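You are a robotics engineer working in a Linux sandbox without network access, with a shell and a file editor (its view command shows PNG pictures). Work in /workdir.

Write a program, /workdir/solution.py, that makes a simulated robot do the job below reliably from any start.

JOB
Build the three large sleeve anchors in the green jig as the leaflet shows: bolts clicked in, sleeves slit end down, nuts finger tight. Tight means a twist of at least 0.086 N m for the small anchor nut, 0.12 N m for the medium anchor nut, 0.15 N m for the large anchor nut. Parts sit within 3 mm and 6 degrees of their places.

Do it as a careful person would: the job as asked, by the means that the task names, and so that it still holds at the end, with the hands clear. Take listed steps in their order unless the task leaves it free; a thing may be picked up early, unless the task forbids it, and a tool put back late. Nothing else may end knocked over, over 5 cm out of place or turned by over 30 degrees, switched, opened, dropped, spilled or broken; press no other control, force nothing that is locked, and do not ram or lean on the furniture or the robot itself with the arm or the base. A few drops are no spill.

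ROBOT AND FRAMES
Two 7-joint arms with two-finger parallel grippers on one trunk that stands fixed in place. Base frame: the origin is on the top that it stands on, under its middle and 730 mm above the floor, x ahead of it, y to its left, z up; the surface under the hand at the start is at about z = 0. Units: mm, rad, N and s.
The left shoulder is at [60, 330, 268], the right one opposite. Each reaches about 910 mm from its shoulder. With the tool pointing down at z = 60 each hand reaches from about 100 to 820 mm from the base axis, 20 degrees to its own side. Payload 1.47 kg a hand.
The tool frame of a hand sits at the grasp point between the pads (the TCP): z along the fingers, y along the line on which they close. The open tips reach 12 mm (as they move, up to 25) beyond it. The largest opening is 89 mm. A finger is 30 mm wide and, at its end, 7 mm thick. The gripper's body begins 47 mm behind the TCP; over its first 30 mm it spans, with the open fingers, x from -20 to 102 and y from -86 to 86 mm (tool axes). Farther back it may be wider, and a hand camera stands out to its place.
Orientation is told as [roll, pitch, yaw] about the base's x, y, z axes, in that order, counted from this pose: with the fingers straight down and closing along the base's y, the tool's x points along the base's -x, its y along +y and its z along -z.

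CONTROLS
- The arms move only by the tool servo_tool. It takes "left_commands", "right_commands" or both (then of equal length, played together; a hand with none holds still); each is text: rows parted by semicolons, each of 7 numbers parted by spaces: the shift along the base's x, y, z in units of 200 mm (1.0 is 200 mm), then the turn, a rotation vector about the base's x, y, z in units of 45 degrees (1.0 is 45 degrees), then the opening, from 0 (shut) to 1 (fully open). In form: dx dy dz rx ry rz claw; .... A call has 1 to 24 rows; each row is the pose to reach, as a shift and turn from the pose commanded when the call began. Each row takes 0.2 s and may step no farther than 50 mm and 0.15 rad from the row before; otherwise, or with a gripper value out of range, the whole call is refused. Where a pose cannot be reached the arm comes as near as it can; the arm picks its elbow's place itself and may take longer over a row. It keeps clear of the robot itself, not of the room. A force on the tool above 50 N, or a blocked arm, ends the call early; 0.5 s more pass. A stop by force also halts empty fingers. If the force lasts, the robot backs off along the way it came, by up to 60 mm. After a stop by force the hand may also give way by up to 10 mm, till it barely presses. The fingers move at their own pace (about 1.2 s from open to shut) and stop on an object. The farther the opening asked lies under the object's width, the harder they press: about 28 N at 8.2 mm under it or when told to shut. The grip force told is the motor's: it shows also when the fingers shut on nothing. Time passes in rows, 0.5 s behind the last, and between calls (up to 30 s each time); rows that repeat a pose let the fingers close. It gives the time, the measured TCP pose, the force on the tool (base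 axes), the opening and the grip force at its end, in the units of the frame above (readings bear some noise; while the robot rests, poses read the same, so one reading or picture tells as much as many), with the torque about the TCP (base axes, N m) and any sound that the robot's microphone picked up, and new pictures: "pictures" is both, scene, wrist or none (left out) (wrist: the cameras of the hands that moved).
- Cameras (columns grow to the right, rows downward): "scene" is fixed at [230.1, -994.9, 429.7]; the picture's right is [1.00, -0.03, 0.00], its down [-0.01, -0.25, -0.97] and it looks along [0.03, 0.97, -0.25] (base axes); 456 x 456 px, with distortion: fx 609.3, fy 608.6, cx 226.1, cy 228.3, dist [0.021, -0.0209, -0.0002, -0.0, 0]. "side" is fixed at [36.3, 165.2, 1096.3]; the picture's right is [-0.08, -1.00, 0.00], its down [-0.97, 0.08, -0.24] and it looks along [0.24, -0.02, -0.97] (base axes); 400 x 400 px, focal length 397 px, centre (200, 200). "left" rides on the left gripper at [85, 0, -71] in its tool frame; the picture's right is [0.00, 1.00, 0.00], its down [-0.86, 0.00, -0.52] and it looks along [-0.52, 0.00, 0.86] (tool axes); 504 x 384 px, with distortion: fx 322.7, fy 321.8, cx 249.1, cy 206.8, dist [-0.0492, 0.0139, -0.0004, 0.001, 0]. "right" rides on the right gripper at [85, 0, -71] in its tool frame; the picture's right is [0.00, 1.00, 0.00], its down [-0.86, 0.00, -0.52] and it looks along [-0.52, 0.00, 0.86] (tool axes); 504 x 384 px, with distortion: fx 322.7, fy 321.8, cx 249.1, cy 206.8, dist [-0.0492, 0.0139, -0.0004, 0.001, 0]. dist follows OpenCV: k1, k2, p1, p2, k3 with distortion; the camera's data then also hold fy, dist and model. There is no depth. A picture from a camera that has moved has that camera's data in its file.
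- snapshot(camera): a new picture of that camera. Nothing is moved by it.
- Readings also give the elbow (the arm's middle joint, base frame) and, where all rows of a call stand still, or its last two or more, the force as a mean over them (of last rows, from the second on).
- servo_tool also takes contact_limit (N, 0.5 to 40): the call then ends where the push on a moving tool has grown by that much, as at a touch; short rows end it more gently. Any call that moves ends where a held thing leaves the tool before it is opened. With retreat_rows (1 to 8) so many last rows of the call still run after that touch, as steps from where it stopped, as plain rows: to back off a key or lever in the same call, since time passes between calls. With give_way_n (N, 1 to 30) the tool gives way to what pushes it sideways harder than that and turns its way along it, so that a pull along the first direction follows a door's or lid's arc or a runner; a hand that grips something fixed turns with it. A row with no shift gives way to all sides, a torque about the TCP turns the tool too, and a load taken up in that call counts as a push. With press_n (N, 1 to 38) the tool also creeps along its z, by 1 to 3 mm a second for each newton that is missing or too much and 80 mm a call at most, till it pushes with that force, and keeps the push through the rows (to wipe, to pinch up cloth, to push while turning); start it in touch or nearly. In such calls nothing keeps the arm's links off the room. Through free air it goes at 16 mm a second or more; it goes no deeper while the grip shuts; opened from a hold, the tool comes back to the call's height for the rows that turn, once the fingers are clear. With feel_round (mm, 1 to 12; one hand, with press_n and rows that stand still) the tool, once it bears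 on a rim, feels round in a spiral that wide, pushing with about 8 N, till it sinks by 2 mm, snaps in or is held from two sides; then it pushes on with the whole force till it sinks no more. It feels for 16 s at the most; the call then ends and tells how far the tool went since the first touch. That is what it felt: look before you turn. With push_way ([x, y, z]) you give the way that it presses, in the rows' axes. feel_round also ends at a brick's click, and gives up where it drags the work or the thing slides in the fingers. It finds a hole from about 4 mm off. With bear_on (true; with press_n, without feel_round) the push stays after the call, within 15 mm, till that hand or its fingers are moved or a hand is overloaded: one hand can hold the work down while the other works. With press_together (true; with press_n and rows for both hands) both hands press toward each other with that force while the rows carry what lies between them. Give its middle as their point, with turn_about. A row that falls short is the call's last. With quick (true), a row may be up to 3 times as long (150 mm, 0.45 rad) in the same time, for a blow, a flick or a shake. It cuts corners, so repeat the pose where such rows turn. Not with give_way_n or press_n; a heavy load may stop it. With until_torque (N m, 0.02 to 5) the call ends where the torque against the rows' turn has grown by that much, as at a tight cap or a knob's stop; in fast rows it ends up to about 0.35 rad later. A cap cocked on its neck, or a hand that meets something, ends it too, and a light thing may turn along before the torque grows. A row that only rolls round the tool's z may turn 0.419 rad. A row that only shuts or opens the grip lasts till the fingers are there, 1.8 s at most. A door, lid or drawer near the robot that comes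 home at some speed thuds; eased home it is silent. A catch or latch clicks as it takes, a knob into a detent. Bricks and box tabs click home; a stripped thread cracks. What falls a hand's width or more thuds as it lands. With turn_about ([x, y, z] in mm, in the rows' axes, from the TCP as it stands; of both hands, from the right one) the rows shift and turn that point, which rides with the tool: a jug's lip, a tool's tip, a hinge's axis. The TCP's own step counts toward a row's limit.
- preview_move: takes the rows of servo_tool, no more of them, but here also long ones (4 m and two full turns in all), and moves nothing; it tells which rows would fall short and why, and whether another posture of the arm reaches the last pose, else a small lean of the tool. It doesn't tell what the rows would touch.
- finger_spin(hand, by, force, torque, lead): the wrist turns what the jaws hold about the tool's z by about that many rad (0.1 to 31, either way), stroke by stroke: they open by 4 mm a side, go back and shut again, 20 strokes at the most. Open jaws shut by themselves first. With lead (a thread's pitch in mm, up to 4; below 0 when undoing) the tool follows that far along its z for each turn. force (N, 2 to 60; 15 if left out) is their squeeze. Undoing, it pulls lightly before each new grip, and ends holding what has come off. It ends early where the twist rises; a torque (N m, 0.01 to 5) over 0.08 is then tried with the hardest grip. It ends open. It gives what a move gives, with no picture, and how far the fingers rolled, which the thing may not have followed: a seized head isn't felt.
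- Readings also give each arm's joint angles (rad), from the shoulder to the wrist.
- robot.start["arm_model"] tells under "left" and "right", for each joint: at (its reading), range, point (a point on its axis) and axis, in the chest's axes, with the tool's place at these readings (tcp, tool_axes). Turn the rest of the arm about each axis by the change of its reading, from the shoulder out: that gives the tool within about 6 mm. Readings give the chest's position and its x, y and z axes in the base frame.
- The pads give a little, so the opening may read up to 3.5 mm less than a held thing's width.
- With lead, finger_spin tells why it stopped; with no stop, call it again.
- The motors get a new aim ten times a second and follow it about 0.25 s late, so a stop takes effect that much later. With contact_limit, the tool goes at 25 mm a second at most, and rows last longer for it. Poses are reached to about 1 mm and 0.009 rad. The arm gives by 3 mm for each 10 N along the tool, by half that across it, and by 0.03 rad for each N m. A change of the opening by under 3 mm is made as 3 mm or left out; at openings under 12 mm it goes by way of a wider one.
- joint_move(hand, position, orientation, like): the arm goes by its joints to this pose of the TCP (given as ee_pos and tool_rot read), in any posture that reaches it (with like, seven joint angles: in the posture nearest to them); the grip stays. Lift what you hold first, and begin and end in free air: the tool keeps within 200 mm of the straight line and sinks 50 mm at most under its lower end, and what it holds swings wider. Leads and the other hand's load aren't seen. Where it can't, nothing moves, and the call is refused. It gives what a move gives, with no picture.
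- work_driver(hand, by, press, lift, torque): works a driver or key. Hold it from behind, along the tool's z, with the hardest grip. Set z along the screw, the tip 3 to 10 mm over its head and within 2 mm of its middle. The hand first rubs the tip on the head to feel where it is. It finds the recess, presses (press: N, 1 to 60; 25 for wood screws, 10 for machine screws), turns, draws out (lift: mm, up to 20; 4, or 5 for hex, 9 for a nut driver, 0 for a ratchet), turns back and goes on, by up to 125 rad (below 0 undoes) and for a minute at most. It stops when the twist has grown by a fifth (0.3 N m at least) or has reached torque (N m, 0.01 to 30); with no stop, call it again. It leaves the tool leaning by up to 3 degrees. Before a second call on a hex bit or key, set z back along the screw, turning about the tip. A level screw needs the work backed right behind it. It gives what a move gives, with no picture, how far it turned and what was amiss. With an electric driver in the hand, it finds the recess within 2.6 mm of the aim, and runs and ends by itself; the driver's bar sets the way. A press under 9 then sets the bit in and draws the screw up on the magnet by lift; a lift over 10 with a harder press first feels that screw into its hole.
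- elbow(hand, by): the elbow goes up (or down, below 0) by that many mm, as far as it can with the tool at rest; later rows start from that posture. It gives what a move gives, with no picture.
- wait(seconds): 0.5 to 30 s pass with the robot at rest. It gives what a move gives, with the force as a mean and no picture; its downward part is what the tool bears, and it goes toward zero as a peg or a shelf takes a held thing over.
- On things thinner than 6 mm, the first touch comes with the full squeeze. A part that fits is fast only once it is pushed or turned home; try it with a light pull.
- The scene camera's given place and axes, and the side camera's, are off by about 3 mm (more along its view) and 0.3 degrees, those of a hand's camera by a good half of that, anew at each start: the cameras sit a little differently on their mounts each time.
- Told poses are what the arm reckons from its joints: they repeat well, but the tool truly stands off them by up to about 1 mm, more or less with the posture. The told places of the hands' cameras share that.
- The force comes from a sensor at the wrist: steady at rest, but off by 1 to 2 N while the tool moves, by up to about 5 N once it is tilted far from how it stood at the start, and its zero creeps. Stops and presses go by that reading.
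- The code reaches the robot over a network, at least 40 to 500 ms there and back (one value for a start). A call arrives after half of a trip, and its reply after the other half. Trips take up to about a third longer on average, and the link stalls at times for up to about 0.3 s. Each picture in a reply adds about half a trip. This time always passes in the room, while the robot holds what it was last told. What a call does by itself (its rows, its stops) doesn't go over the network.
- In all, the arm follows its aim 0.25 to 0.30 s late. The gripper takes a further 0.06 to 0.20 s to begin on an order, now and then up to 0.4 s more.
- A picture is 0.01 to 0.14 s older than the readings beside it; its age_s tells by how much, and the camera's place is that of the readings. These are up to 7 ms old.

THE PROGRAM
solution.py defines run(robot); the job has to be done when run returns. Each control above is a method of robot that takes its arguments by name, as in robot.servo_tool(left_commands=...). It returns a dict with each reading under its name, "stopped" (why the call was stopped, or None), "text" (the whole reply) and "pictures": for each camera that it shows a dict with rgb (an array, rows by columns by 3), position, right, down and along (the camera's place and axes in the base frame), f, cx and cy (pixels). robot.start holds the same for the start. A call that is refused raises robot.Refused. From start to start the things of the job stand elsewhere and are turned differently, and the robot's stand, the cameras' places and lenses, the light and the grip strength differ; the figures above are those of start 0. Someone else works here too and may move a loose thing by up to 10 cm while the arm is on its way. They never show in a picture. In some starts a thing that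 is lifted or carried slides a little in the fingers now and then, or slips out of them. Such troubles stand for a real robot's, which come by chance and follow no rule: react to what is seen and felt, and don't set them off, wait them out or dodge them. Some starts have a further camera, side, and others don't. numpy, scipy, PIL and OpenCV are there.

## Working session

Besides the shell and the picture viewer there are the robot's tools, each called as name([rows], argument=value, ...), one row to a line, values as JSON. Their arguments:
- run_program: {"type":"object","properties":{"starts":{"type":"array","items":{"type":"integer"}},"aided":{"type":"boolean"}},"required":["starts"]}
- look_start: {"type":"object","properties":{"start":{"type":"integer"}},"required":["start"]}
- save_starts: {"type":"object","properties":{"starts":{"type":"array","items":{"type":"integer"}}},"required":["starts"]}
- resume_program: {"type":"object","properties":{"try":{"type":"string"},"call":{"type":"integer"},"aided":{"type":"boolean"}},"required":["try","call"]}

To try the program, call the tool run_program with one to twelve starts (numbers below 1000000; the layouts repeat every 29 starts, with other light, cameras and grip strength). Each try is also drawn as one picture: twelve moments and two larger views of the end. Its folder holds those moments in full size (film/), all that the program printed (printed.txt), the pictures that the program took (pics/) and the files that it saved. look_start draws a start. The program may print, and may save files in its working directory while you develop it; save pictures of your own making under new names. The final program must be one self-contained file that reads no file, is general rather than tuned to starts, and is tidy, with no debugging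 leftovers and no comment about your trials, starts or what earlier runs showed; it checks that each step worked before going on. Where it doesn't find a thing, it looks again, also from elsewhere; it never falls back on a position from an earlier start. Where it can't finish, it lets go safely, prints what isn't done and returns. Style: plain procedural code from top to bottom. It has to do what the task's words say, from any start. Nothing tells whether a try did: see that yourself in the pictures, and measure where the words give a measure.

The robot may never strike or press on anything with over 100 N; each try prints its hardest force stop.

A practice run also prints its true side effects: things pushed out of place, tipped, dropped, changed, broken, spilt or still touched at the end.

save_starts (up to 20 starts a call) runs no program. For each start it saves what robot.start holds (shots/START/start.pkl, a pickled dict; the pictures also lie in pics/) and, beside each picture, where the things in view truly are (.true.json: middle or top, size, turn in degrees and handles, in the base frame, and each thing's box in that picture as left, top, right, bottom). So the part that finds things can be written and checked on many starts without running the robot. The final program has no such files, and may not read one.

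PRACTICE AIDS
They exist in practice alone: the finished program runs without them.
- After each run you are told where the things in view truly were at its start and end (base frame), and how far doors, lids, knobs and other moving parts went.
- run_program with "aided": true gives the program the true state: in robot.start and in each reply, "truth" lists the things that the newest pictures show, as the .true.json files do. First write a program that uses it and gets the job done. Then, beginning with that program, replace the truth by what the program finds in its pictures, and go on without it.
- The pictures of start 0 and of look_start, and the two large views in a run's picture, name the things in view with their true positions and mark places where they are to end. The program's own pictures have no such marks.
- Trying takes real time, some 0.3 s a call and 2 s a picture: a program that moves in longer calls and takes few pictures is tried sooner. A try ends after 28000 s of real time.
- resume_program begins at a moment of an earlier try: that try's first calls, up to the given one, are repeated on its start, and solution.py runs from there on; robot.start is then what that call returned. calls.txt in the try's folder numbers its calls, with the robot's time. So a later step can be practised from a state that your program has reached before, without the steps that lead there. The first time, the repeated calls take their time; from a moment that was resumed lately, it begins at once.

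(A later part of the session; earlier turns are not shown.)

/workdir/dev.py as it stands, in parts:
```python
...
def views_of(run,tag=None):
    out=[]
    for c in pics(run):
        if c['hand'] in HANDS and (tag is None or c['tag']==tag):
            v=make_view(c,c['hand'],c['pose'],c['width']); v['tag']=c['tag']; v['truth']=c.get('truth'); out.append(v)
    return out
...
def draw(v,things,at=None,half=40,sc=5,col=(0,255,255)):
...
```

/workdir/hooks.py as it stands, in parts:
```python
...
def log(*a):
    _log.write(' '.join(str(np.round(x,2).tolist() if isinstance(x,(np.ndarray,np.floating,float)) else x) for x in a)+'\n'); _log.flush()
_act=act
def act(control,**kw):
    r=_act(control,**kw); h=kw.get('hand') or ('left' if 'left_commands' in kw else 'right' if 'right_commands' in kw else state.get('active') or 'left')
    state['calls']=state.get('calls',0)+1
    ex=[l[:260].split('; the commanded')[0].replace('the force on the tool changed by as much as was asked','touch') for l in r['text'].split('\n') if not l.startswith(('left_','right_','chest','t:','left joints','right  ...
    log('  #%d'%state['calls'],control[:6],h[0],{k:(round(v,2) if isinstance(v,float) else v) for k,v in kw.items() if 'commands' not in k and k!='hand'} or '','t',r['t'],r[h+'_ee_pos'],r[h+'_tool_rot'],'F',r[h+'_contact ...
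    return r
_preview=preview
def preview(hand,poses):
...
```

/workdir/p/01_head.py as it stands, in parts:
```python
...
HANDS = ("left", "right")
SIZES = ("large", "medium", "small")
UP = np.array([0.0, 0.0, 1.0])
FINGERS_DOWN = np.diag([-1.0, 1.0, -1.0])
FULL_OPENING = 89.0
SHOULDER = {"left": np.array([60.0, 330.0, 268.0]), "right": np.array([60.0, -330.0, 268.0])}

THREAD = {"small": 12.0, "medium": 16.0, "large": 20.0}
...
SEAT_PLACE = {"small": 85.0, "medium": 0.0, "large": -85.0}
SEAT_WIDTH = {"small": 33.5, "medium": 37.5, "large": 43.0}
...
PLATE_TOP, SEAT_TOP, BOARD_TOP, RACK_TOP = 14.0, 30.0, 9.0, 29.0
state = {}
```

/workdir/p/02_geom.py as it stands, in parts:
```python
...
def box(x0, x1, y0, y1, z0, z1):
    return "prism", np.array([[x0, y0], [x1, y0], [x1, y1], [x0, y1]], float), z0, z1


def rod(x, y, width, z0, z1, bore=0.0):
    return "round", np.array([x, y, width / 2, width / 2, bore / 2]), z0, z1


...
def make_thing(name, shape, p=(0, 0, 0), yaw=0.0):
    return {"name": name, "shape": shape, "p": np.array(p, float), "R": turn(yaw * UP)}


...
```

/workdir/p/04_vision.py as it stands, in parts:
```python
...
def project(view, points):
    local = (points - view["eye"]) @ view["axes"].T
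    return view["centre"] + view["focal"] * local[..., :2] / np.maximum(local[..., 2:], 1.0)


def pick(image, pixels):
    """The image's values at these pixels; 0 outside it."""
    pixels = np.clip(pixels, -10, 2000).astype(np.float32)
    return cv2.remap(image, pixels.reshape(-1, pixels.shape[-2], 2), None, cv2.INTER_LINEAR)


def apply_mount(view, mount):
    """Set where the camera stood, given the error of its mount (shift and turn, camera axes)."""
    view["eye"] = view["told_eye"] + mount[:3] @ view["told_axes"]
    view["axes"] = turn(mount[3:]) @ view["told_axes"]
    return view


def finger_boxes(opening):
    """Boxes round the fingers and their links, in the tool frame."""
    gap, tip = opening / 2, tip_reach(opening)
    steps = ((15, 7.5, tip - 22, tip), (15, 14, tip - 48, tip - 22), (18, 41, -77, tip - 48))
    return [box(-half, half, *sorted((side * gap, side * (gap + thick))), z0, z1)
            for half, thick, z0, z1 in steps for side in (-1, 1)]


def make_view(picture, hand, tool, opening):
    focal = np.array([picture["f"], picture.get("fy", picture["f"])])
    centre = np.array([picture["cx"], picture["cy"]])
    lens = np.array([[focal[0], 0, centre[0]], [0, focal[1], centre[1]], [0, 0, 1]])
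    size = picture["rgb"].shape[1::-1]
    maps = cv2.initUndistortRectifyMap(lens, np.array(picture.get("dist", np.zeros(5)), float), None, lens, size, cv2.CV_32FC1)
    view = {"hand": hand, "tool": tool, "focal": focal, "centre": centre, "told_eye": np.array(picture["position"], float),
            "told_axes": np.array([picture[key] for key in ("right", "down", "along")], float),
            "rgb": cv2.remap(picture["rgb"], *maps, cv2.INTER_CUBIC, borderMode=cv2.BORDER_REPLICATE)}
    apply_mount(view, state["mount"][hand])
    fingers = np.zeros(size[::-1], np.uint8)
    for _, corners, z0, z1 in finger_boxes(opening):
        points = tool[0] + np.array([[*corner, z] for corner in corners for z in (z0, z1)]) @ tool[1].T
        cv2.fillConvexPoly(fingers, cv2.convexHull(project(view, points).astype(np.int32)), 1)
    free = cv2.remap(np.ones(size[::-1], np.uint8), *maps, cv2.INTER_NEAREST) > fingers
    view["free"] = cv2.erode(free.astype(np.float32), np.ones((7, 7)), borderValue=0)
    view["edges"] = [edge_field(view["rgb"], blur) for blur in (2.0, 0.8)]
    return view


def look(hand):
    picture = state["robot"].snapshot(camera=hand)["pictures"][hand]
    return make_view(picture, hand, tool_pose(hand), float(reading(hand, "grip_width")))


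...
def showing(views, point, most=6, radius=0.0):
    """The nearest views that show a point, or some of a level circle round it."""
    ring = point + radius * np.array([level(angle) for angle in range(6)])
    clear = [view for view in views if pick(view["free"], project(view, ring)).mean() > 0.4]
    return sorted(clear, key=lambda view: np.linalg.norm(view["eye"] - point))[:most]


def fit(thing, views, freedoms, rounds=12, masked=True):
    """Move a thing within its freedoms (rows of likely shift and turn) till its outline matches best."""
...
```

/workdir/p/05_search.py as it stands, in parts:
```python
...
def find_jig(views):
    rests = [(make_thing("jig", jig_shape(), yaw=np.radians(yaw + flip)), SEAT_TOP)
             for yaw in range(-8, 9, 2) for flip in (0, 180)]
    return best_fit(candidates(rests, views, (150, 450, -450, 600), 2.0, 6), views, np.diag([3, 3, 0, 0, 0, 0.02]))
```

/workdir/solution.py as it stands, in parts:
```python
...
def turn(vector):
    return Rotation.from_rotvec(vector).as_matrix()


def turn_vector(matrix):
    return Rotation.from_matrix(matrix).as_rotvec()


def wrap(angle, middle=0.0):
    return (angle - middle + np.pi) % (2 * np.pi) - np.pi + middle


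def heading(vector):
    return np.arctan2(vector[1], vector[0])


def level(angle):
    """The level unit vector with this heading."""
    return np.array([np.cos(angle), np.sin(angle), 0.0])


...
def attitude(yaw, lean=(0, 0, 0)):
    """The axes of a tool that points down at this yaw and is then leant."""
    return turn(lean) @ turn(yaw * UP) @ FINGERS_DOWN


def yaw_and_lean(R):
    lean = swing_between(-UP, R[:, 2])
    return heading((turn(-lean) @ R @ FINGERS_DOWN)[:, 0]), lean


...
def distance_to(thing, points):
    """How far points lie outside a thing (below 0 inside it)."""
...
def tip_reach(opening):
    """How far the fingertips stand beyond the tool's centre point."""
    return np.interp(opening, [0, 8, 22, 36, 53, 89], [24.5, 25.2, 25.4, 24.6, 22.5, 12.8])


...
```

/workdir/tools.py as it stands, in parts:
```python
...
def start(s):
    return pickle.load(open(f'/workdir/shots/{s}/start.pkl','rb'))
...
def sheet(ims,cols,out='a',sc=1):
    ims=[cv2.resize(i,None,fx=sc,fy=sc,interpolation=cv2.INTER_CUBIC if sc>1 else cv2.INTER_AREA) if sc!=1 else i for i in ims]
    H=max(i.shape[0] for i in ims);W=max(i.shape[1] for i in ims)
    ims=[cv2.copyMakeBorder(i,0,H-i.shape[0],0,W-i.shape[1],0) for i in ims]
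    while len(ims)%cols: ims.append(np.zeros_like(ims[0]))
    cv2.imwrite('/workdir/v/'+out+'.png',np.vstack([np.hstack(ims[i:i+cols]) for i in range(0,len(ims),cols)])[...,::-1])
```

run_program(starts=[2])

```text
start 2: the program ran to its end; ended at 55 s after 22 calls; force stops 0; side effects: none; picture: runs/012_start2/film.png
truly, at the start (base frame, mm): small slit sleeve middle [97.0, 189.0, 29.0], turned 144.0 degrees; small anchor washer middle [263.0, -444.0, 19.0], turned -94.0 degrees; medium slit sleeve middle [188.0, 282.0, 35.0], turned -31.0 degrees; medium anchor washer middle [273.0, -312.0, 19.0], turned -94.0 degrees; large slit sleeve middle [190.0, 16.0, 41.0], turned -128.0 degrees; large anchor washer middle [268.0, -378.0, 19.0], turned -94.0 degrees; small cone bolt middle [344.0, 133.0, 54.0], turned -93.0 degrees; small anchor nut middle [150.0, -535.0, 5.0], turned 98.0 degrees; medium cone bolt middle [349.0, 243.0, 62.0], turned -93.0 degrees; medium anchor nut middle [228.0, -259.0, 11.0], turned -90.0 degrees; large cone bolt middle [346.0, 188.0, 69.0], turned -93.0 degrees; large anchor nut middle [174.0, -79.0, 8.0], turned 6.0 degrees; sleeve anchor leaflet middle [518.0, 51.0, 133.0], turned -87.0 degrees; bolt and sleeve board middle [311.0, 190.0, 15.0], turned -93.0 degrees; nut and washer board middle [233.0, -375.0, 11.0], turned -94.0 degrees
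truly, at the end (base frame, mm): small slit sleeve middle [97.0, 189.0, 29.0], turned 144.0 degrees; small anchor washer middle [263.0, -444.0, 19.0], turned -94.0 degrees; medium slit sleeve middle [188.0, 282.0, 35.0], turned -31.0 degrees; medium anchor washer middle [273.0, -312.0, 19.0], turned -94.0 degrees; large slit sleeve middle [190.0, 16.0, 41.0], turned -128.0 degrees; large anchor washer middle [268.0, -378.0, 19.0], turned -94.0 degrees; small cone bolt middle [344.0, 133.0, 54.0], turned -93.0 degrees; small anchor nut middle [150.0, -535.0, 5.0], turned 98.0 degrees; medium cone bolt middle [349.0, 243.0, 62.0], turned -93.0 degrees; medium anchor nut middle [228.0, -259.0, 11.0], turned -90.0 degrees; large cone bolt middle [346.0, 188.0, 69.0], turned -93.0 degrees; large anchor nut middle [174.0, -79.0, 8.0], turned 6.0 degrees; sleeve anchor leaflet middle [518.0, 51.0, 133.0], turned -87.0 degrees; bolt and sleeve board middle [311.0, 190.0, 15.0], turned -93.0 degrees; nut and washer board middle [233.0, -375.0, 11.0], turned -94.0 degrees
```

```bash
cd /workdir && sed -E "s/\{'position.*\]\}//" runs/012_start2/log.txt | cut -c1-220; tail -5 runs/012_start2/printed.txt
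```

```text
  #1 servo_ l  t 1.7 [388.0, 52.2, 400.5] [-0.002, -0.002, 0.0] F [-0.3, 0.3, 0.0] T [-0.04, -0.03, 0.0] w 0.0 22.8
posture [0.0, -0.7, 0.0, 2.08, 0.0, 1.76, 1.57]
  #2 joint_ l  t 7.2 [310.0, 330.0, 420.3] [0.002, 0.003, -1.572] F [-0.2, -0.1, 0.1] T [0.03, -0.03, 0.0] w 0.0 22.7
   got [-0.028, -0.7, 0.017, 2.08, 0.009, 1.759, 1.555] [-88.0, 324.9, 526.1] [-87.84, 330.2, 526.61]
  #3 wait l {'seconds': 0.5} t 8.5 [310.2, 329.9, 420.2] [0.002, 0.003, -1.574] F [0.0, -0.2, 0.0] T [0.04, 0.0, 0.0] w 0.0 22.6
  #4 wait l {'seconds': 0.5} t 9.7 [310.2, 329.9, 420.2] [0.002, 0.003, -1.574] F [-0.1, -0.1, 0.1] T [0.03, -0.02, 0.0] w 0.0 22.8
posture [0.0, -0.53, 0.0, 1.57, -0.0, 1.11, 0.0]
  #5 joint_ l  t 12.5 [460.4, 330.2, 720.6] [0.002, 1.004, -3.142] F [-0.2, -0.1, -0.3] T [0.01, -0.05, 0.01] w 0.0 22.5
   got [0.005, -0.531, -0.003, 1.566, -0.002, 1.105, 0.0] [-42.7, 331.0, 547.0] [-43.35, 330.21, 547.42]
  #6 servo_ r  t 13.7 [384.5, -257.2, 400.2] [0.003, -0.002, 0.002] F [-0.3, -0.2, 0.0] T [0.02, -0.05, -0.02] w 37.7 1.8
posture [0.0, -0.7, 0.0, 2.08, 0.0, 1.76, 1.57]
  #7 joint_ r  t 19.2 [310.0, -329.9, 419.9] [-0.002, -0.002, 1.571] F [0.0, -0.2, 0.2] T [0.03, 0.0, 0.0] w 0.0 21.6
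   got [-0.031, -0.698, 0.017, 2.08, 0.012, 1.758, 1.555] [-87.9, -324.0, 526.1] [-87.96, -329.95, 526.56]
  #8 wait l {'seconds': 0.5} t 20.5 [460.3, 330.2, 720.2] [0.005, 1.004, -3.138] F [-0.1, 0.1, -0.2] T [-0.01, -0.03, -0.02] w 0.0 22.7
  #9 wait l {'seconds': 0.5} t 21.8 [460.3, 330.2, 720.2] [0.005, 1.004, -3.138] F [-0.3, -0.3, -0.3] T [0.02, -0.05, 0.03] w 0.0 23.4
posture [-0.0, -0.53, 0.0, 1.57, 0.0, 1.11, -0.0]
  #10 joint_ r  t 24.5 [459.9, -330.2, 720.0] [0.0, 1.0, 3.14] F [0.0, 0.0, -0.8] T [0.02, -0.09, 0.0] w 0.0 21.6
   got [0.0, -0.531, 0.0, 1.564, -0.002, 1.108, 0.002] [-43.1, -330.0, 547.0] [-43.52, -329.92, 547.38]
posture [1.06, -0.03, 0.0, 1.87, 0.0, 1.3, -1.08]
  #11 joint_ l  t 27.6 [290.9, -79.6, 299.5] [-0.002, -0.004, 1.003] F [-0.1, 0.2, -0.2] T [-0.02, -0.02, -0.01] w 0.0 23.3
   got [0.99, -0.031, 0.068, 1.871, -0.002, 1.302, -1.08] [81.0, 292.0, 563.0] [81.33, 292.27, 562.79]
posture [1.06, 0.03, 0.0, 2.09, 0.0, 1.02, 0.92]
  #12 joint_ l  t 31.7 [290.0, -80.1, 200.6] [-0.002, -0.005, 2.998] F [0.1, 0.0, 0.1] T [0.01, 0.01, -0.01] w 0.0 22.8
   got [0.951, 0.033, 0.108, 2.084, 0.0, 1.03, 0.916] [90.9, 275.8, 559.1] [90.27, 276.32, 559.51]
  #13 wait l {'seconds': 0.5} t 33.0 [290.1, -80.1, 200.5] [-0.002, -0.005, 2.998] F [0.1, 0.1, 0.4] T [0.0, 0.01, -0.01] w 0.0 23.1
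  #14 wait l {'seconds': 0.5} t 34.3 [290.1, -80.1, 200.5] [-0.002, -0.005, 2.998] F [-0.1, 0.2, 0.0] T [-0.03, -0.01, 0.0] w 0.0 22.9
posture [1.06, 0.03, 0.0, 2.09, 0.0, 1.02, 0.92]
  #15 joint_ l  t 35.3 [290.1, -80.1, 200.5] [-0.002, -0.005, 2.998] F [0.0, 0.2, 0.1] T [-0.02, 0.01, 0.0] w 0.0 22.7
   got [0.951, 0.033, 0.108, 2.084, 0.0, 1.03, 0.916] [90.9, 275.8, 559.1] [90.27, 276.32, 559.51]
posture [0.84, -0.39, 0.0, 2.31, 0.0, 1.23, 2.42]
  #16 joint_ l  t 38.0 [300.2, 60.2, 269.6] [0.002, -0.002, -1.569] F [0.1, 0.1, -0.1] T [-0.01, 0.03, 0.0] w 0.0 23.2
   got [0.81, -0.393, 0.03, 2.307, 0.01, 1.225, 2.407] [15.1, 374.9, 558.8] [18.1, 377.43, 559.17]
posture [0.5, -0.72, 0.0, 2.53, -0.0, 1.33, 2.07]
  #17 joint_ l  t 39.7 [300.2, 200.3, 269.4] [0.002, -0.002, -1.571] F [-0.2, 0.2, 0.1] T [-0.03, -0.03, 0.0] w 0.0 22.5
   got [0.483, -0.724, 0.009, 2.534, 0.007, 1.328, 2.059] [-77.1, 401.8, 522.1] [-75.56, 403.7, 522.83]
posture [-0.04, -0.85, 0.0, 2.6, -0.0, 1.4, 1.53]
  #18 joint_ l  t 41.4 [299.7, 340.5, 270.1] [0.002, -0.004, -1.571] F [-0.3, 0.3, 0.0] T [-0.03, -0.03, 0.0] w 0.0 22.7
   got [-0.021, -0.859, -0.019, 2.602, -0.01, 1.396, 1.539] [-126.8, 327.0, 498.8] [-126.31, 322.44, 500.25]
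posture [-0.04, -0.86, 0.0, 2.6, -0.0, 1.4, -1.61]
  #19 joint_ l  t 45.9 [299.8, 340.1, 269.9] [0.0, -0.002, 1.573] F [0.0, -0.1, 0.3] T [0.02, 0.02, 0.01] w 0.0 22.6
   got [-0.028, -0.855, -0.009, 2.601, -0.007, 1.396, -1.602] [-127.2, 325.0, 500.1] [-126.39, 322.47, 500.19]
posture [1.2, 0.57, 0.0, 1.17, -0.26, 2.05, -0.41]
  #20 joint_ l  t 48.5 [290.0, -80.4, 270.0] [0.002, -0.697, 1.574] F [-0.2, 0.2, -0.3] T [0.02, -0.01, -0.02] w 0.0 22.4
   got [1.183, 0.569, 0.026, 1.175, -0.271, 2.049, -0.401] [135.0, 142.1, 485.9] [133.1, 141.35, 486.59]
posture [0.97, -0.35, 0.0, 2.49, 0.8, 0.54, -1.21]
  #21 joint_ l  t 51.3 [289.7, -80.0, 270.2] [-0.004, 0.702, 1.568] F [-0.5, 0.5, -0.2] T [-0.05, -0.03, 0.02] w 0.0 22.8
   got [0.956, -0.347, 0.012, 2.489, 0.805, 0.538, -1.215] [29.9, 371.1, 561.2] [31.78, 371.25, 561.75]
posture [0.8, 0.35, 0.0, 1.54, 0.49, 1.76, 0.77]
  #22 joint_ l  t 54.6 [290.1, -79.9, 270.5] [-0.005, -0.7, -3.136] F [-0.3, 0.6, -0.3] T [-0.06, 0.01, 0.06] w 0.0 23.0
   got [0.82, 0.346, -0.024, 1.538, 0.496, 1.768, 0.768] [163.0, 222.2, 526.0] [163.64, 223.54, 526.24]
```

```bash
cd /workdir && cat > t5.py <<'EOF'
from dev import *
V=views_of('runs/011_start0','survey')
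mast=make_thing('m',[rod(0,0,100,0,35),box(-40,70,-35,35,45,70)])
base=make_thing('b',[rod(0,0,126,0,10),rod(0,0,92,10,200)],[60,330,0])
ims=[draw(v,[mast],[20,0,40],90,2.5) for v in showing(V,np.array([30,0,40.]),3)]+[draw(v,[base],[60,330,40],90,2.5) for v in showing(V,np.array([90,330,40.]),3)]
for s in (2,3,7):
    c=start(s)['pictures']['scene']; v=make_view(c,'left',(np.array([0,0,-5000.]),np.eye(3)),0)
    ims.append(draw(v,[mast,base,dict(base,p=np.array([60,-330,0.]))],[40,0,170],150,1.5)[::-1,::-1])
sheet(ims,3)
EOF
python3 t5.py
```

```text
(no output)
```

View /workdir/v/a.png

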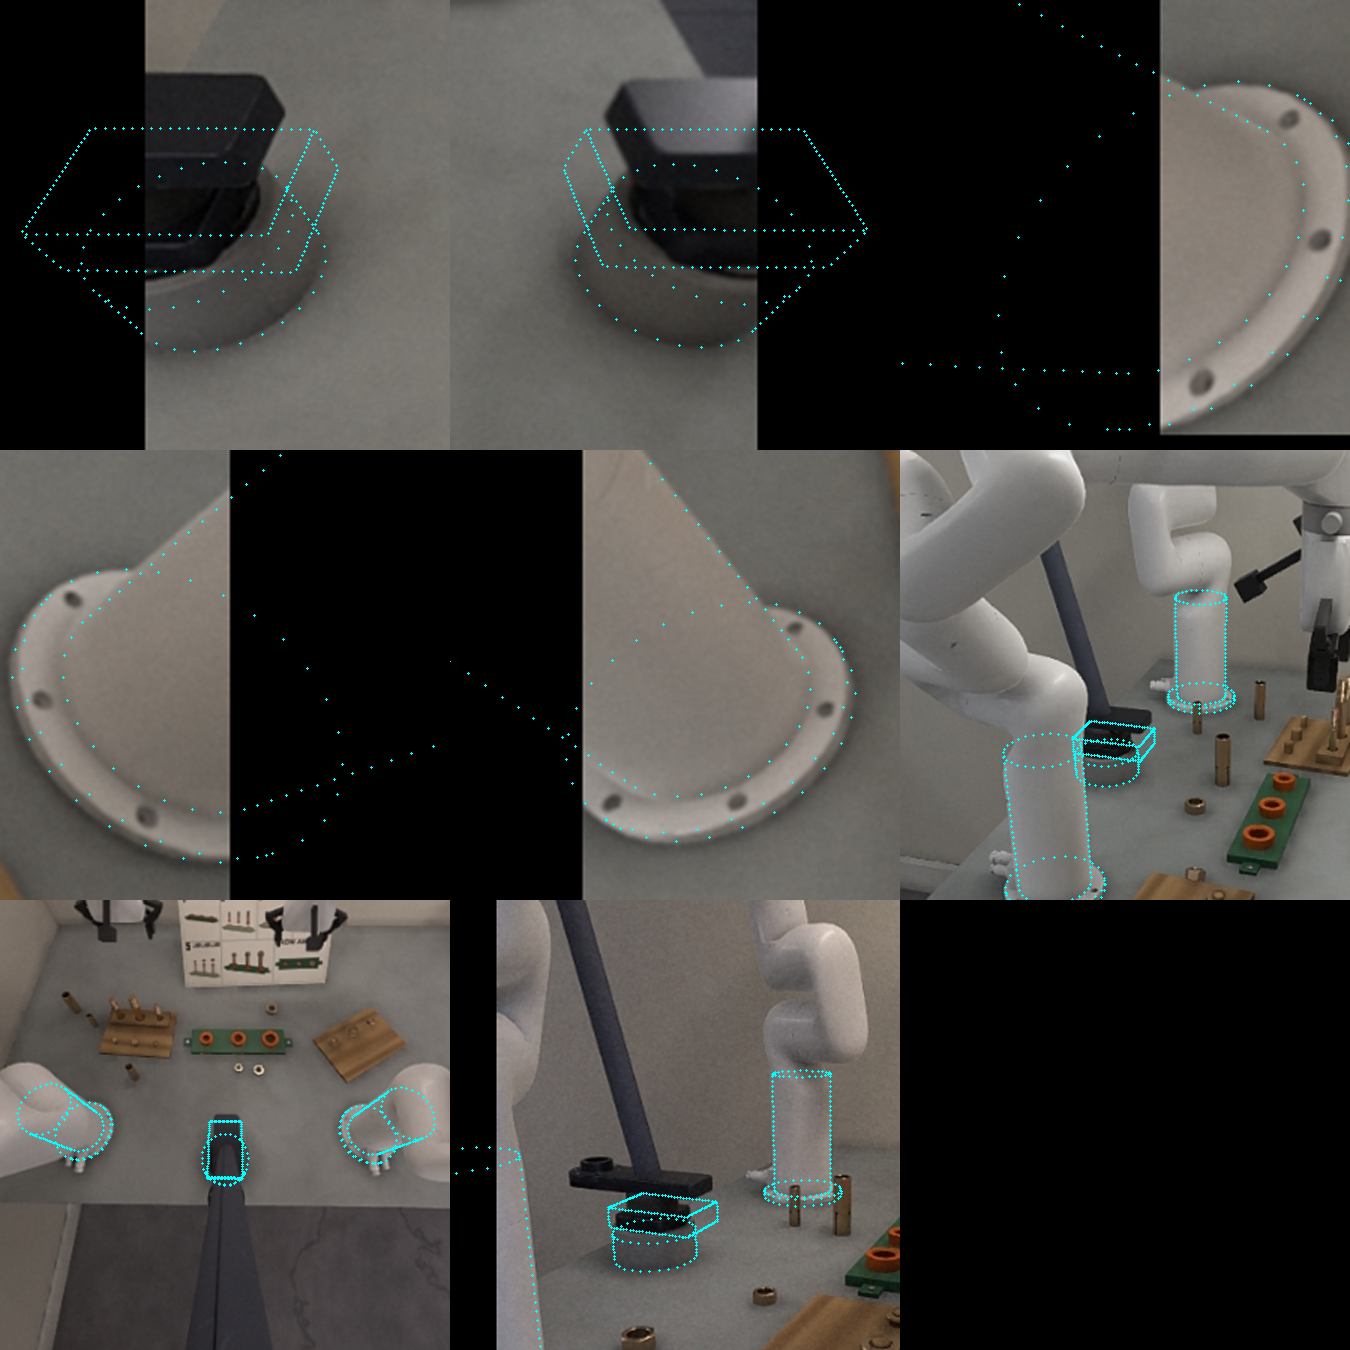

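```bash
cd /workdir/p && cat > 03_motion.py <<'EOF'
# ---------------------------------------------------------------- the arms

def act(control, **arguments):
    """Call a control and keep its readings."""
    state["reply"] = getattr(state["robot"], control)(**arguments)
    return state["reply"]


def reading(hand, name):
    return np.array(state["reply"][f"{hand}_{name}"], float)


def tool_pose(hand):
    return reading(hand, "ee_pos"), Rotation.from_euler("xyz", reading(hand, "tool_rot")).as_matrix() @ FINGERS_DOWN


def rows_for(hand, poses):
    p0, R0 = tool_pose(hand)
    claw = state["opening"][hand] / FULL_OPENING
    rows = [[*(p - p0) / 200, *turn_vector(R @ R0.T) / (np.pi / 4), claw] for p, R in poses]
    return {f"{hand}_commands": "; ".join(" ".join(f"{value:.5f}" for value in row) for row in rows)}


def straight(start, end, step=44.0):
    (p0, R0), (p1, R1) = start, end
    twist = turn_vector(R1 @ R0.T)
    count = int(np.ceil(max(np.linalg.norm(p1 - p0) / step, np.linalg.norm(twist) / 0.12, 1)))
    return [(p0 + (p1 - p0) * k / count, turn(twist * k / count) @ R0) for k in range(1, count + 1)]


def go_straight(hand, p, R=None, step=44.0, **options):
    """Move the tool along a line; tell whether it arrived without a stop."""
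    start = tool_pose(hand)
    poses = straight(start, (p, start[1] if R is None else R), step)
    for first in range(0, len(poses), 24):
        batch = poses[first:first + 24]
        if act("servo_tool", **rows_for(hand, batch), **options)["stopped"]:
            return False
        if np.linalg.norm(tool_pose(hand)[0] - batch[-1][0]) > 12:
            return False
    return True


def set_opening(hand, opening):
    """Open or shut the fingers, and tell the width that they came to."""
    state["opening"][hand] = float(np.clip(opening, 0, FULL_OPENING))
    act("servo_tool", **rows_for(hand, [tool_pose(hand)]))
    return float(reading(hand, "grip_width"))


def arm_pose(hand, joints):
    """The tool's place and axes at these joint angles, and each joint's place and axis."""
    model = state["arms"][hand]
    R, shift, points, axes = np.eye(3), state["chest"], [], []
    turns = turn(np.array(model["axis"]) * (joints - model["at"])[:, None])
    for joint_turn, point, axis in zip(turns, model["point"], model["axis"]):
        points.append(R @ point + shift)
        axes.append(R @ axis)
        R = R @ joint_turn
        shift = points[-1] - R @ point
    return R @ model["tcp"] + shift, R @ np.transpose(model["tool_axes"]), np.array(points), np.array(axes)


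def posture(hand, p, R):
    """Joint angles for this pose of the tool with the elbow straight up, or None if it is out of reach."""
    wrist = p - 247 * R[:, 2] - SHOULDER[hand]
    roll = wrap(yaw_and_lean(R)[0] - heading(wrist) - np.pi)
    if np.linalg.norm(wrist) > 720 or np.hypot(*wrist[:2]) < 110:
        return None
    joints = np.array([-SIDE[hand] * heading(wrist), 0, 0, 1.9, 0, 1.3, SIDE[hand] * roll])
    used = [0, 1, 3, 4, 5, 6]
    low, high = np.transpose(state["arms"][hand]["range"])
    for _ in range(20):
        at, axes_at, points, axes = arm_pose(hand, joints)
        error = np.append(p - at, 300 * turn_vector(R @ axes_at.T))
        if np.linalg.norm(error) < 0.5:
            spare = np.array([0.1, 0.05, 0.1, 0.02, 0.1, 0.1, 0.15])
            return joints if np.all((low + spare < joints) & (joints < high - spare)) and joints[3] > 0.45 else None
        rates = np.hstack([np.cross(axes, at - points), 300 * axes])[used].T
        step = np.linalg.solve(rates.T @ rates + 30 * np.eye(6), rates.T @ error)
        joints[used] += step * min(1, 0.5 / abs(step).max())
    return None


def go_by_joints(hand, p, R, joints):
    orientation = Rotation.from_matrix(R @ FINGERS_DOWN).as_euler("xyz")
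    try:
        reply = act("joint_move", hand=hand, position=p.tolist(), orientation=orientation.tolist(), like=joints.tolist())
    except state["robot"].Refused:
        return False
    return not reply["stopped"] and np.linalg.norm(tool_pose(hand)[0] - p) < 5


# ---------------------------------------------------------------- keeping clear

def finger_boxes(opening):
    """Boxes round the fingers and their links, in the tool frame."""
    gap, tip = opening / 2, tip_reach(opening)
    steps = ((15, 7.5, tip - 22, tip), (15, 14, tip - 48, tip - 22), (18, 41, -77, tip - 48))
    return [box(-half, half, *sorted((side * gap, side * (gap + thick))), z0, z1)
            for half, thick, z0, z1 in steps for side in (-1, 1)]


def skin(solid, spacing):
    """Points all over a box."""
    _, corners, z0, z1 = solid
    low, high = np.append(corners[0], z0), np.append(corners[2], z1)
    lines = [np.linspace(a, b, int((b - a) / spacing) + 2) for a, b in zip(low, high)]
    points = np.stack(np.meshgrid(*lines), -1).reshape(-1, 3)
    return points[((points == low) | (points == high)).any(1)]


def hand_points(opening, held=None):
    """Points on the hand, its camera, the wrist and what it holds, in the tool frame."""
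    fingers = finger_boxes(opening)
    body = [box(-26, 26, -45, 45, -85, -45), box(-58, 38, -52, 52, -160, -83), box(-48, 48, -48, 48, -290, -160),
            box(64, 106, -20, 20, -100, -55), box(35, 85, -10, 10, -150, -90)]
    points = [skin(solid, 8) for solid in fingers[:4]] + [skin(solid, 22) for solid in fingers[4:] + body]
    if held:
        half = held["width"] / 2
        points.append(held["p"] + skin(box(-half, half, -half, half, 0, held["height"]), 15) @ held["R"].T)
    return np.vstack(points)


def surroundings(hand):
    """What a hand has to keep clear of: the robot's stand, the walls round the bench and all known things."""
    side = SIDE[hand]
    other_shoulder = box(-30, 115, *sorted((-side * 205, -side * 385)), 210, 560)
    stand = [rod(0, 0, 104, 0, 90), box(-100, 72, -32, 32, 80, 110), box(-100, 18, -20, 20, 100, 700), other_shoulder]
    stand += [rod(60, y, width, 0, top) for y in (330, -330) for width, top in ((128, 12), (96, 300))]
    return [make_thing("stand", stand), state["room"], *state["things"].values()]


def room_round(jig_y):
    """The walls at the bench's left end and back, and the other job at its right end."""
    return make_thing("room", [box(-900, 900, jig_y + 600, 2000, 0, 2000), box(730, 2000, -2000, 2000, 0, 2000),
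                               box(200, 900, -2000, jig_y - 660, 0, 280)])


def gaps(points, things):
    """How near these points come to each of the things."""
    return np.array([distance_to(thing, points).min() for thing in things])


def elbow_is_free(hand, joints):
    points = arm_pose(hand, joints)[2]
    leaflet = [thing for thing in state["things"].values() if thing["name"] == "leaflet"]
    return gaps(points[3:4], [state["room"]])[0] > 110 and gaps(points[4:7], [state["room"], *leaflet]).min() > 65


def usable_posture(hand, p, R):
    joints = posture(hand, p, R)
    return joints if joints is not None and elbow_is_free(hand, joints) else None


def travel(hand, p, R):
    """Take the tool through free air to this pose, going up and over things where that is needed."""
    things, points = surroundings(hand), hand_points(state["opening"][hand], state["held"])
    goal = usable_posture(hand, p, R)
    if goal is None:
        return False
    start = (*tool_pose(hand), reading(hand, "joint angles"))

    def room_at(joints):
        at, axes = arm_pose(hand, joints)[:2]
        body = at + points @ axes.T
        return np.append(gaps(body, things), body[:, 2].min() - 80)

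    wanted = np.minimum(18, np.minimum(room_at(start[2]), room_at(goal)) - 3)

    def is_free(a, b):
        steps = np.linspace(a[2], b[2], int(abs(a[2] - b[2]).max() / 0.15 + np.linalg.norm(a[0] - b[0]) / 30) + 3)[1:-1]
        return all((room_at(joints) >= wanted).all() and elbow_is_free(hand, joints) for joints in steps)

    def ways_out(end):
        ways = [(0, [])]
        for rise in (40, 100, 180, 280):
            for pull in (0, 0.4):
                raised = end[0] + rise * UP + pull * (SHOULDER[hand] + (330, 0, 0) - end[0]) * (1, 1, 0)
                joints = usable_posture(hand, raised, end[1])
                if joints is not None and is_free(end, (raised, end[1], joints)):
                    ways.append((rise + 150 * pull, [(raised, end[1], joints)]))
        return ways

    end = (p, R, goal)
    if is_free(start, end):
        return go_by_joints(hand, *end)
    ups, downs = ways_out(start), ways_out(end)
    for _, up, down in sorted(((a + b, up, down) for a, up in ups for b, down in downs), key=lambda way: way[0]):
        if is_free((up or [start])[0], (down or [end])[0]):
            return all(go_by_joints(hand, *stop) for stop in up + down + [end])
    return False


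def park(hand):
    """Hold a hand high over its own shoulder's side, clear of the work and of the other arm."""
    return travel(hand, SHOULDER[hand] + (400, 0, 450), attitude(np.pi, (0, -1, 0)))


def take_turn(hand):
    """Only one arm works at a time."""
    if state["active"] not in (None, hand) and not park(state["active"]):
        raise RuntimeError(f"the {state['active']} arm cannot get out of the way")
    state["active"] = hand


EOF
python3 - <<'EOF'
import re
s=open('04_vision.py').read()
a=s.index('def finger_boxes'); b=s.index('def make_view')
s=s[:a]+s[b:]
open('04_vision.py','w').write(s)
s=open('01_head.py').read()
s=s.replace('''FULL_OPENING = 89.0
''','''FULL_OPENING = 89.0
SIDE = {"left": 1, "right": -1}
''')
open('01_head.py','w').write(s)
EOF
cat >> 05_search.py <<'EOF'
def seat_place(jig, size):
    return jig["p"] + jig["R"] @ (0, SEAT_PLACE[size], 0)


def calibrate(hand, views, jig):
    """Find the error of a camera's mount, and the jig as this arm reckons it, from views of the seats."""
    sightings = []
    for view in views:
        for size in SIZES:
            seat = make_thing("seat", [rod(0, 0, SEAT_WIDTH[size], PLATE_TOP - SEAT_TOP, 0)], seat_place(jig, size) + SEAT_TOP * UP)
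            rim = seat["p"] + 24 * np.array([level(angle) for angle in np.arange(8) * np.pi / 4])
            if pick(view["free"], project(view, rim)).min() > 0.5 and np.linalg.norm(view["eye"] - seat["p"]) < 450:
                seat = fit(seat, [view], np.diag([3.5, 3.5, 0, 0, 0, 0]), 14)
                if seat["score"] > 0.8:
                    sightings.append((view, size, project(view, seat["p"])))

    def unpack(x):
        return x[:6] * (1, 1, 1, 1e-3, 1e-3, 1e-3), dict(jig, p=jig["p"] + x[6:9], R=turn(x[9] * 1e-3 * UP) @ jig["R"])

    def errors(x):
        mount, moved = unpack(x)
        misses = [project(apply_mount(view, mount), seat_place(moved, size) + SEAT_TOP * UP) - pixel
                  for view, size, pixel in sightings]
        return np.concatenate([np.ravel(misses) / 0.3, x / (2, 2, 3, 4, 4, 4, 20, 20, 0.7, 50)])

    state["mount"][hand], state["jig"][hand] = unpack(least_squares(errors, np.zeros(10), loss="soft_l1").x)
    for view in views:
        apply_mount(view, state["mount"][hand])
    return len(sightings)


EOF
cat > 06_survey.py <<'EOF'
# ---------------------------------------------------------------- looking round

def look_from(hand, p, yaw):
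    """A view from a pose with the fingers down, in a list; none if the hand cannot get there."""
    for change in (0, 0.3, -0.3):
        if usable_posture(hand, p, attitude(yaw + change)) is not None:
            take_turn(hand)
            return [look(hand)] if travel(hand, p, attitude(yaw + change)) else []
    return []


def locate_jig():
    """Lift both hands clear of the bench, then look down from either side till the jig shows."""
    views = []
    for hand in HANDS:
        state["opening"][hand] = 0.0
        p = tool_pose(hand)[0]
        go_straight(hand, p + max(400 - p[2], 0) * UP)
    for x, y, slant in ((310, 330, 0), (330, 250, 0.5), (330, 150, -0.5)):
        for hand in HANDS:
            views += look_from(hand, np.array([x, SIDE[hand] * y, 420.0]), slant - SIDE[hand] * np.pi / 2)
        jig = find_jig(views)
        if jig["score"] > 0.45:
            return jig
    raise RuntimeError("the jig is not to be seen")


def learn_camera(hand, jig):
    """Look at the jig from four sides, which shows how this hand's camera sits."""
    spot = min((jig["p"] + shift * jig["R"][:, 1] for shift in range(-200, 201, 10)),
               key=lambda p: np.linalg.norm(p - jig["p"]) + 10 * max(np.hypot(*(p - SHOULDER[hand])[:2]) - 610, 0))
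    outward = heading(spot - SHOULDER[hand])
    views = []
    for roll, z in ((2.35, 165), (0.8, 200), (-0.8, 165), (-2.35, 200)):
        views += look_from(hand, spot + z * UP, outward + np.pi + roll)
    return views


def sweep_bench(hand, jig, x=300.0, z=270.0, shift=0.0, slant=0.0):
    """Views along this hand's side of the bench, looking one way and then the other."""
    stations = [y for y in jig["p"][1] + shift + np.arange(-420, 421, 140) if (y >= 0) == (hand == "left")]
    stations = stations[::SIDE[hand]]
    views = []
    for yaw, places in ((-np.pi / 2, stations), (np.pi / 2, stations[::-1])):
        for y in places:
            views += look_from(hand, np.array([x, y, z]), yaw + slant)
    return views


def begin(robot):
    state.clear()
    state.update(robot=robot, reply=robot.start, arms=robot.start["arm_model"], chest=np.array(robot.start["chest position"]),
                 opening={}, mount={hand: np.zeros(6) for hand in HANDS}, jig={}, things={}, top_views={},
                 room=room_round(600), active=None, held=None)


EOF
cd .. && python3 - <<'EOF'
s=open('hooks.py').read()
a=s.index('_preview=preview'); b=s.index('def look(')
s=s[:a]+s[b:]
s=s.replace("if 'commands' not in k and k!='hand'","if 'commands' not in k and k not in('hand','position','orientation','like')")
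s=s.replace("    r=_act(control,**kw); h=","    try: r=_act(control,**kw)\n    except state['robot'].Refused as e:\n        state['calls']=state.get('calls',0)+1; log('  REFUSED',control,kw.get('position'),str(e)[:300]); raise\n    h=")
s+='''_travel=travel
def travel(hand,p,R):
    t=time.process_time(); ok=_travel(hand,p,R)
    if not ok: log('  TRAVEL FAILED',hand,p,*yaw_and_lean(R))
    return ok
'''
open('hooks.py','w').write(s)
EOF
cat > ex.py <<'EOF'
def run(robot):
    begin(robot); state['tag']='high'
    jig=locate_jig(); log('jig',jig['p'],heading(jig['R'][:,0]),jig['score'])
    state['things']['jig']=jig; state['room']=room_round(jig['p'][1])
    for hand in HANDS[::-1]:
        state['tag']='cal'; views=learn_camera(hand,jig)
        state['tag']='survey'; views+=sweep_bench(hand,jig)
        n=calibrate(hand,views,jig); log('cal',hand,n,state['mount'][hand]*[1,1,1,1e3,1e3,1e3],state['jig'][hand]['p'],heading(state['jig'][hand]['R'][:,0])*1000)
EOF
cat p/0*.py hooks.py ex.py > solution.py
```

```text
(no output)
```

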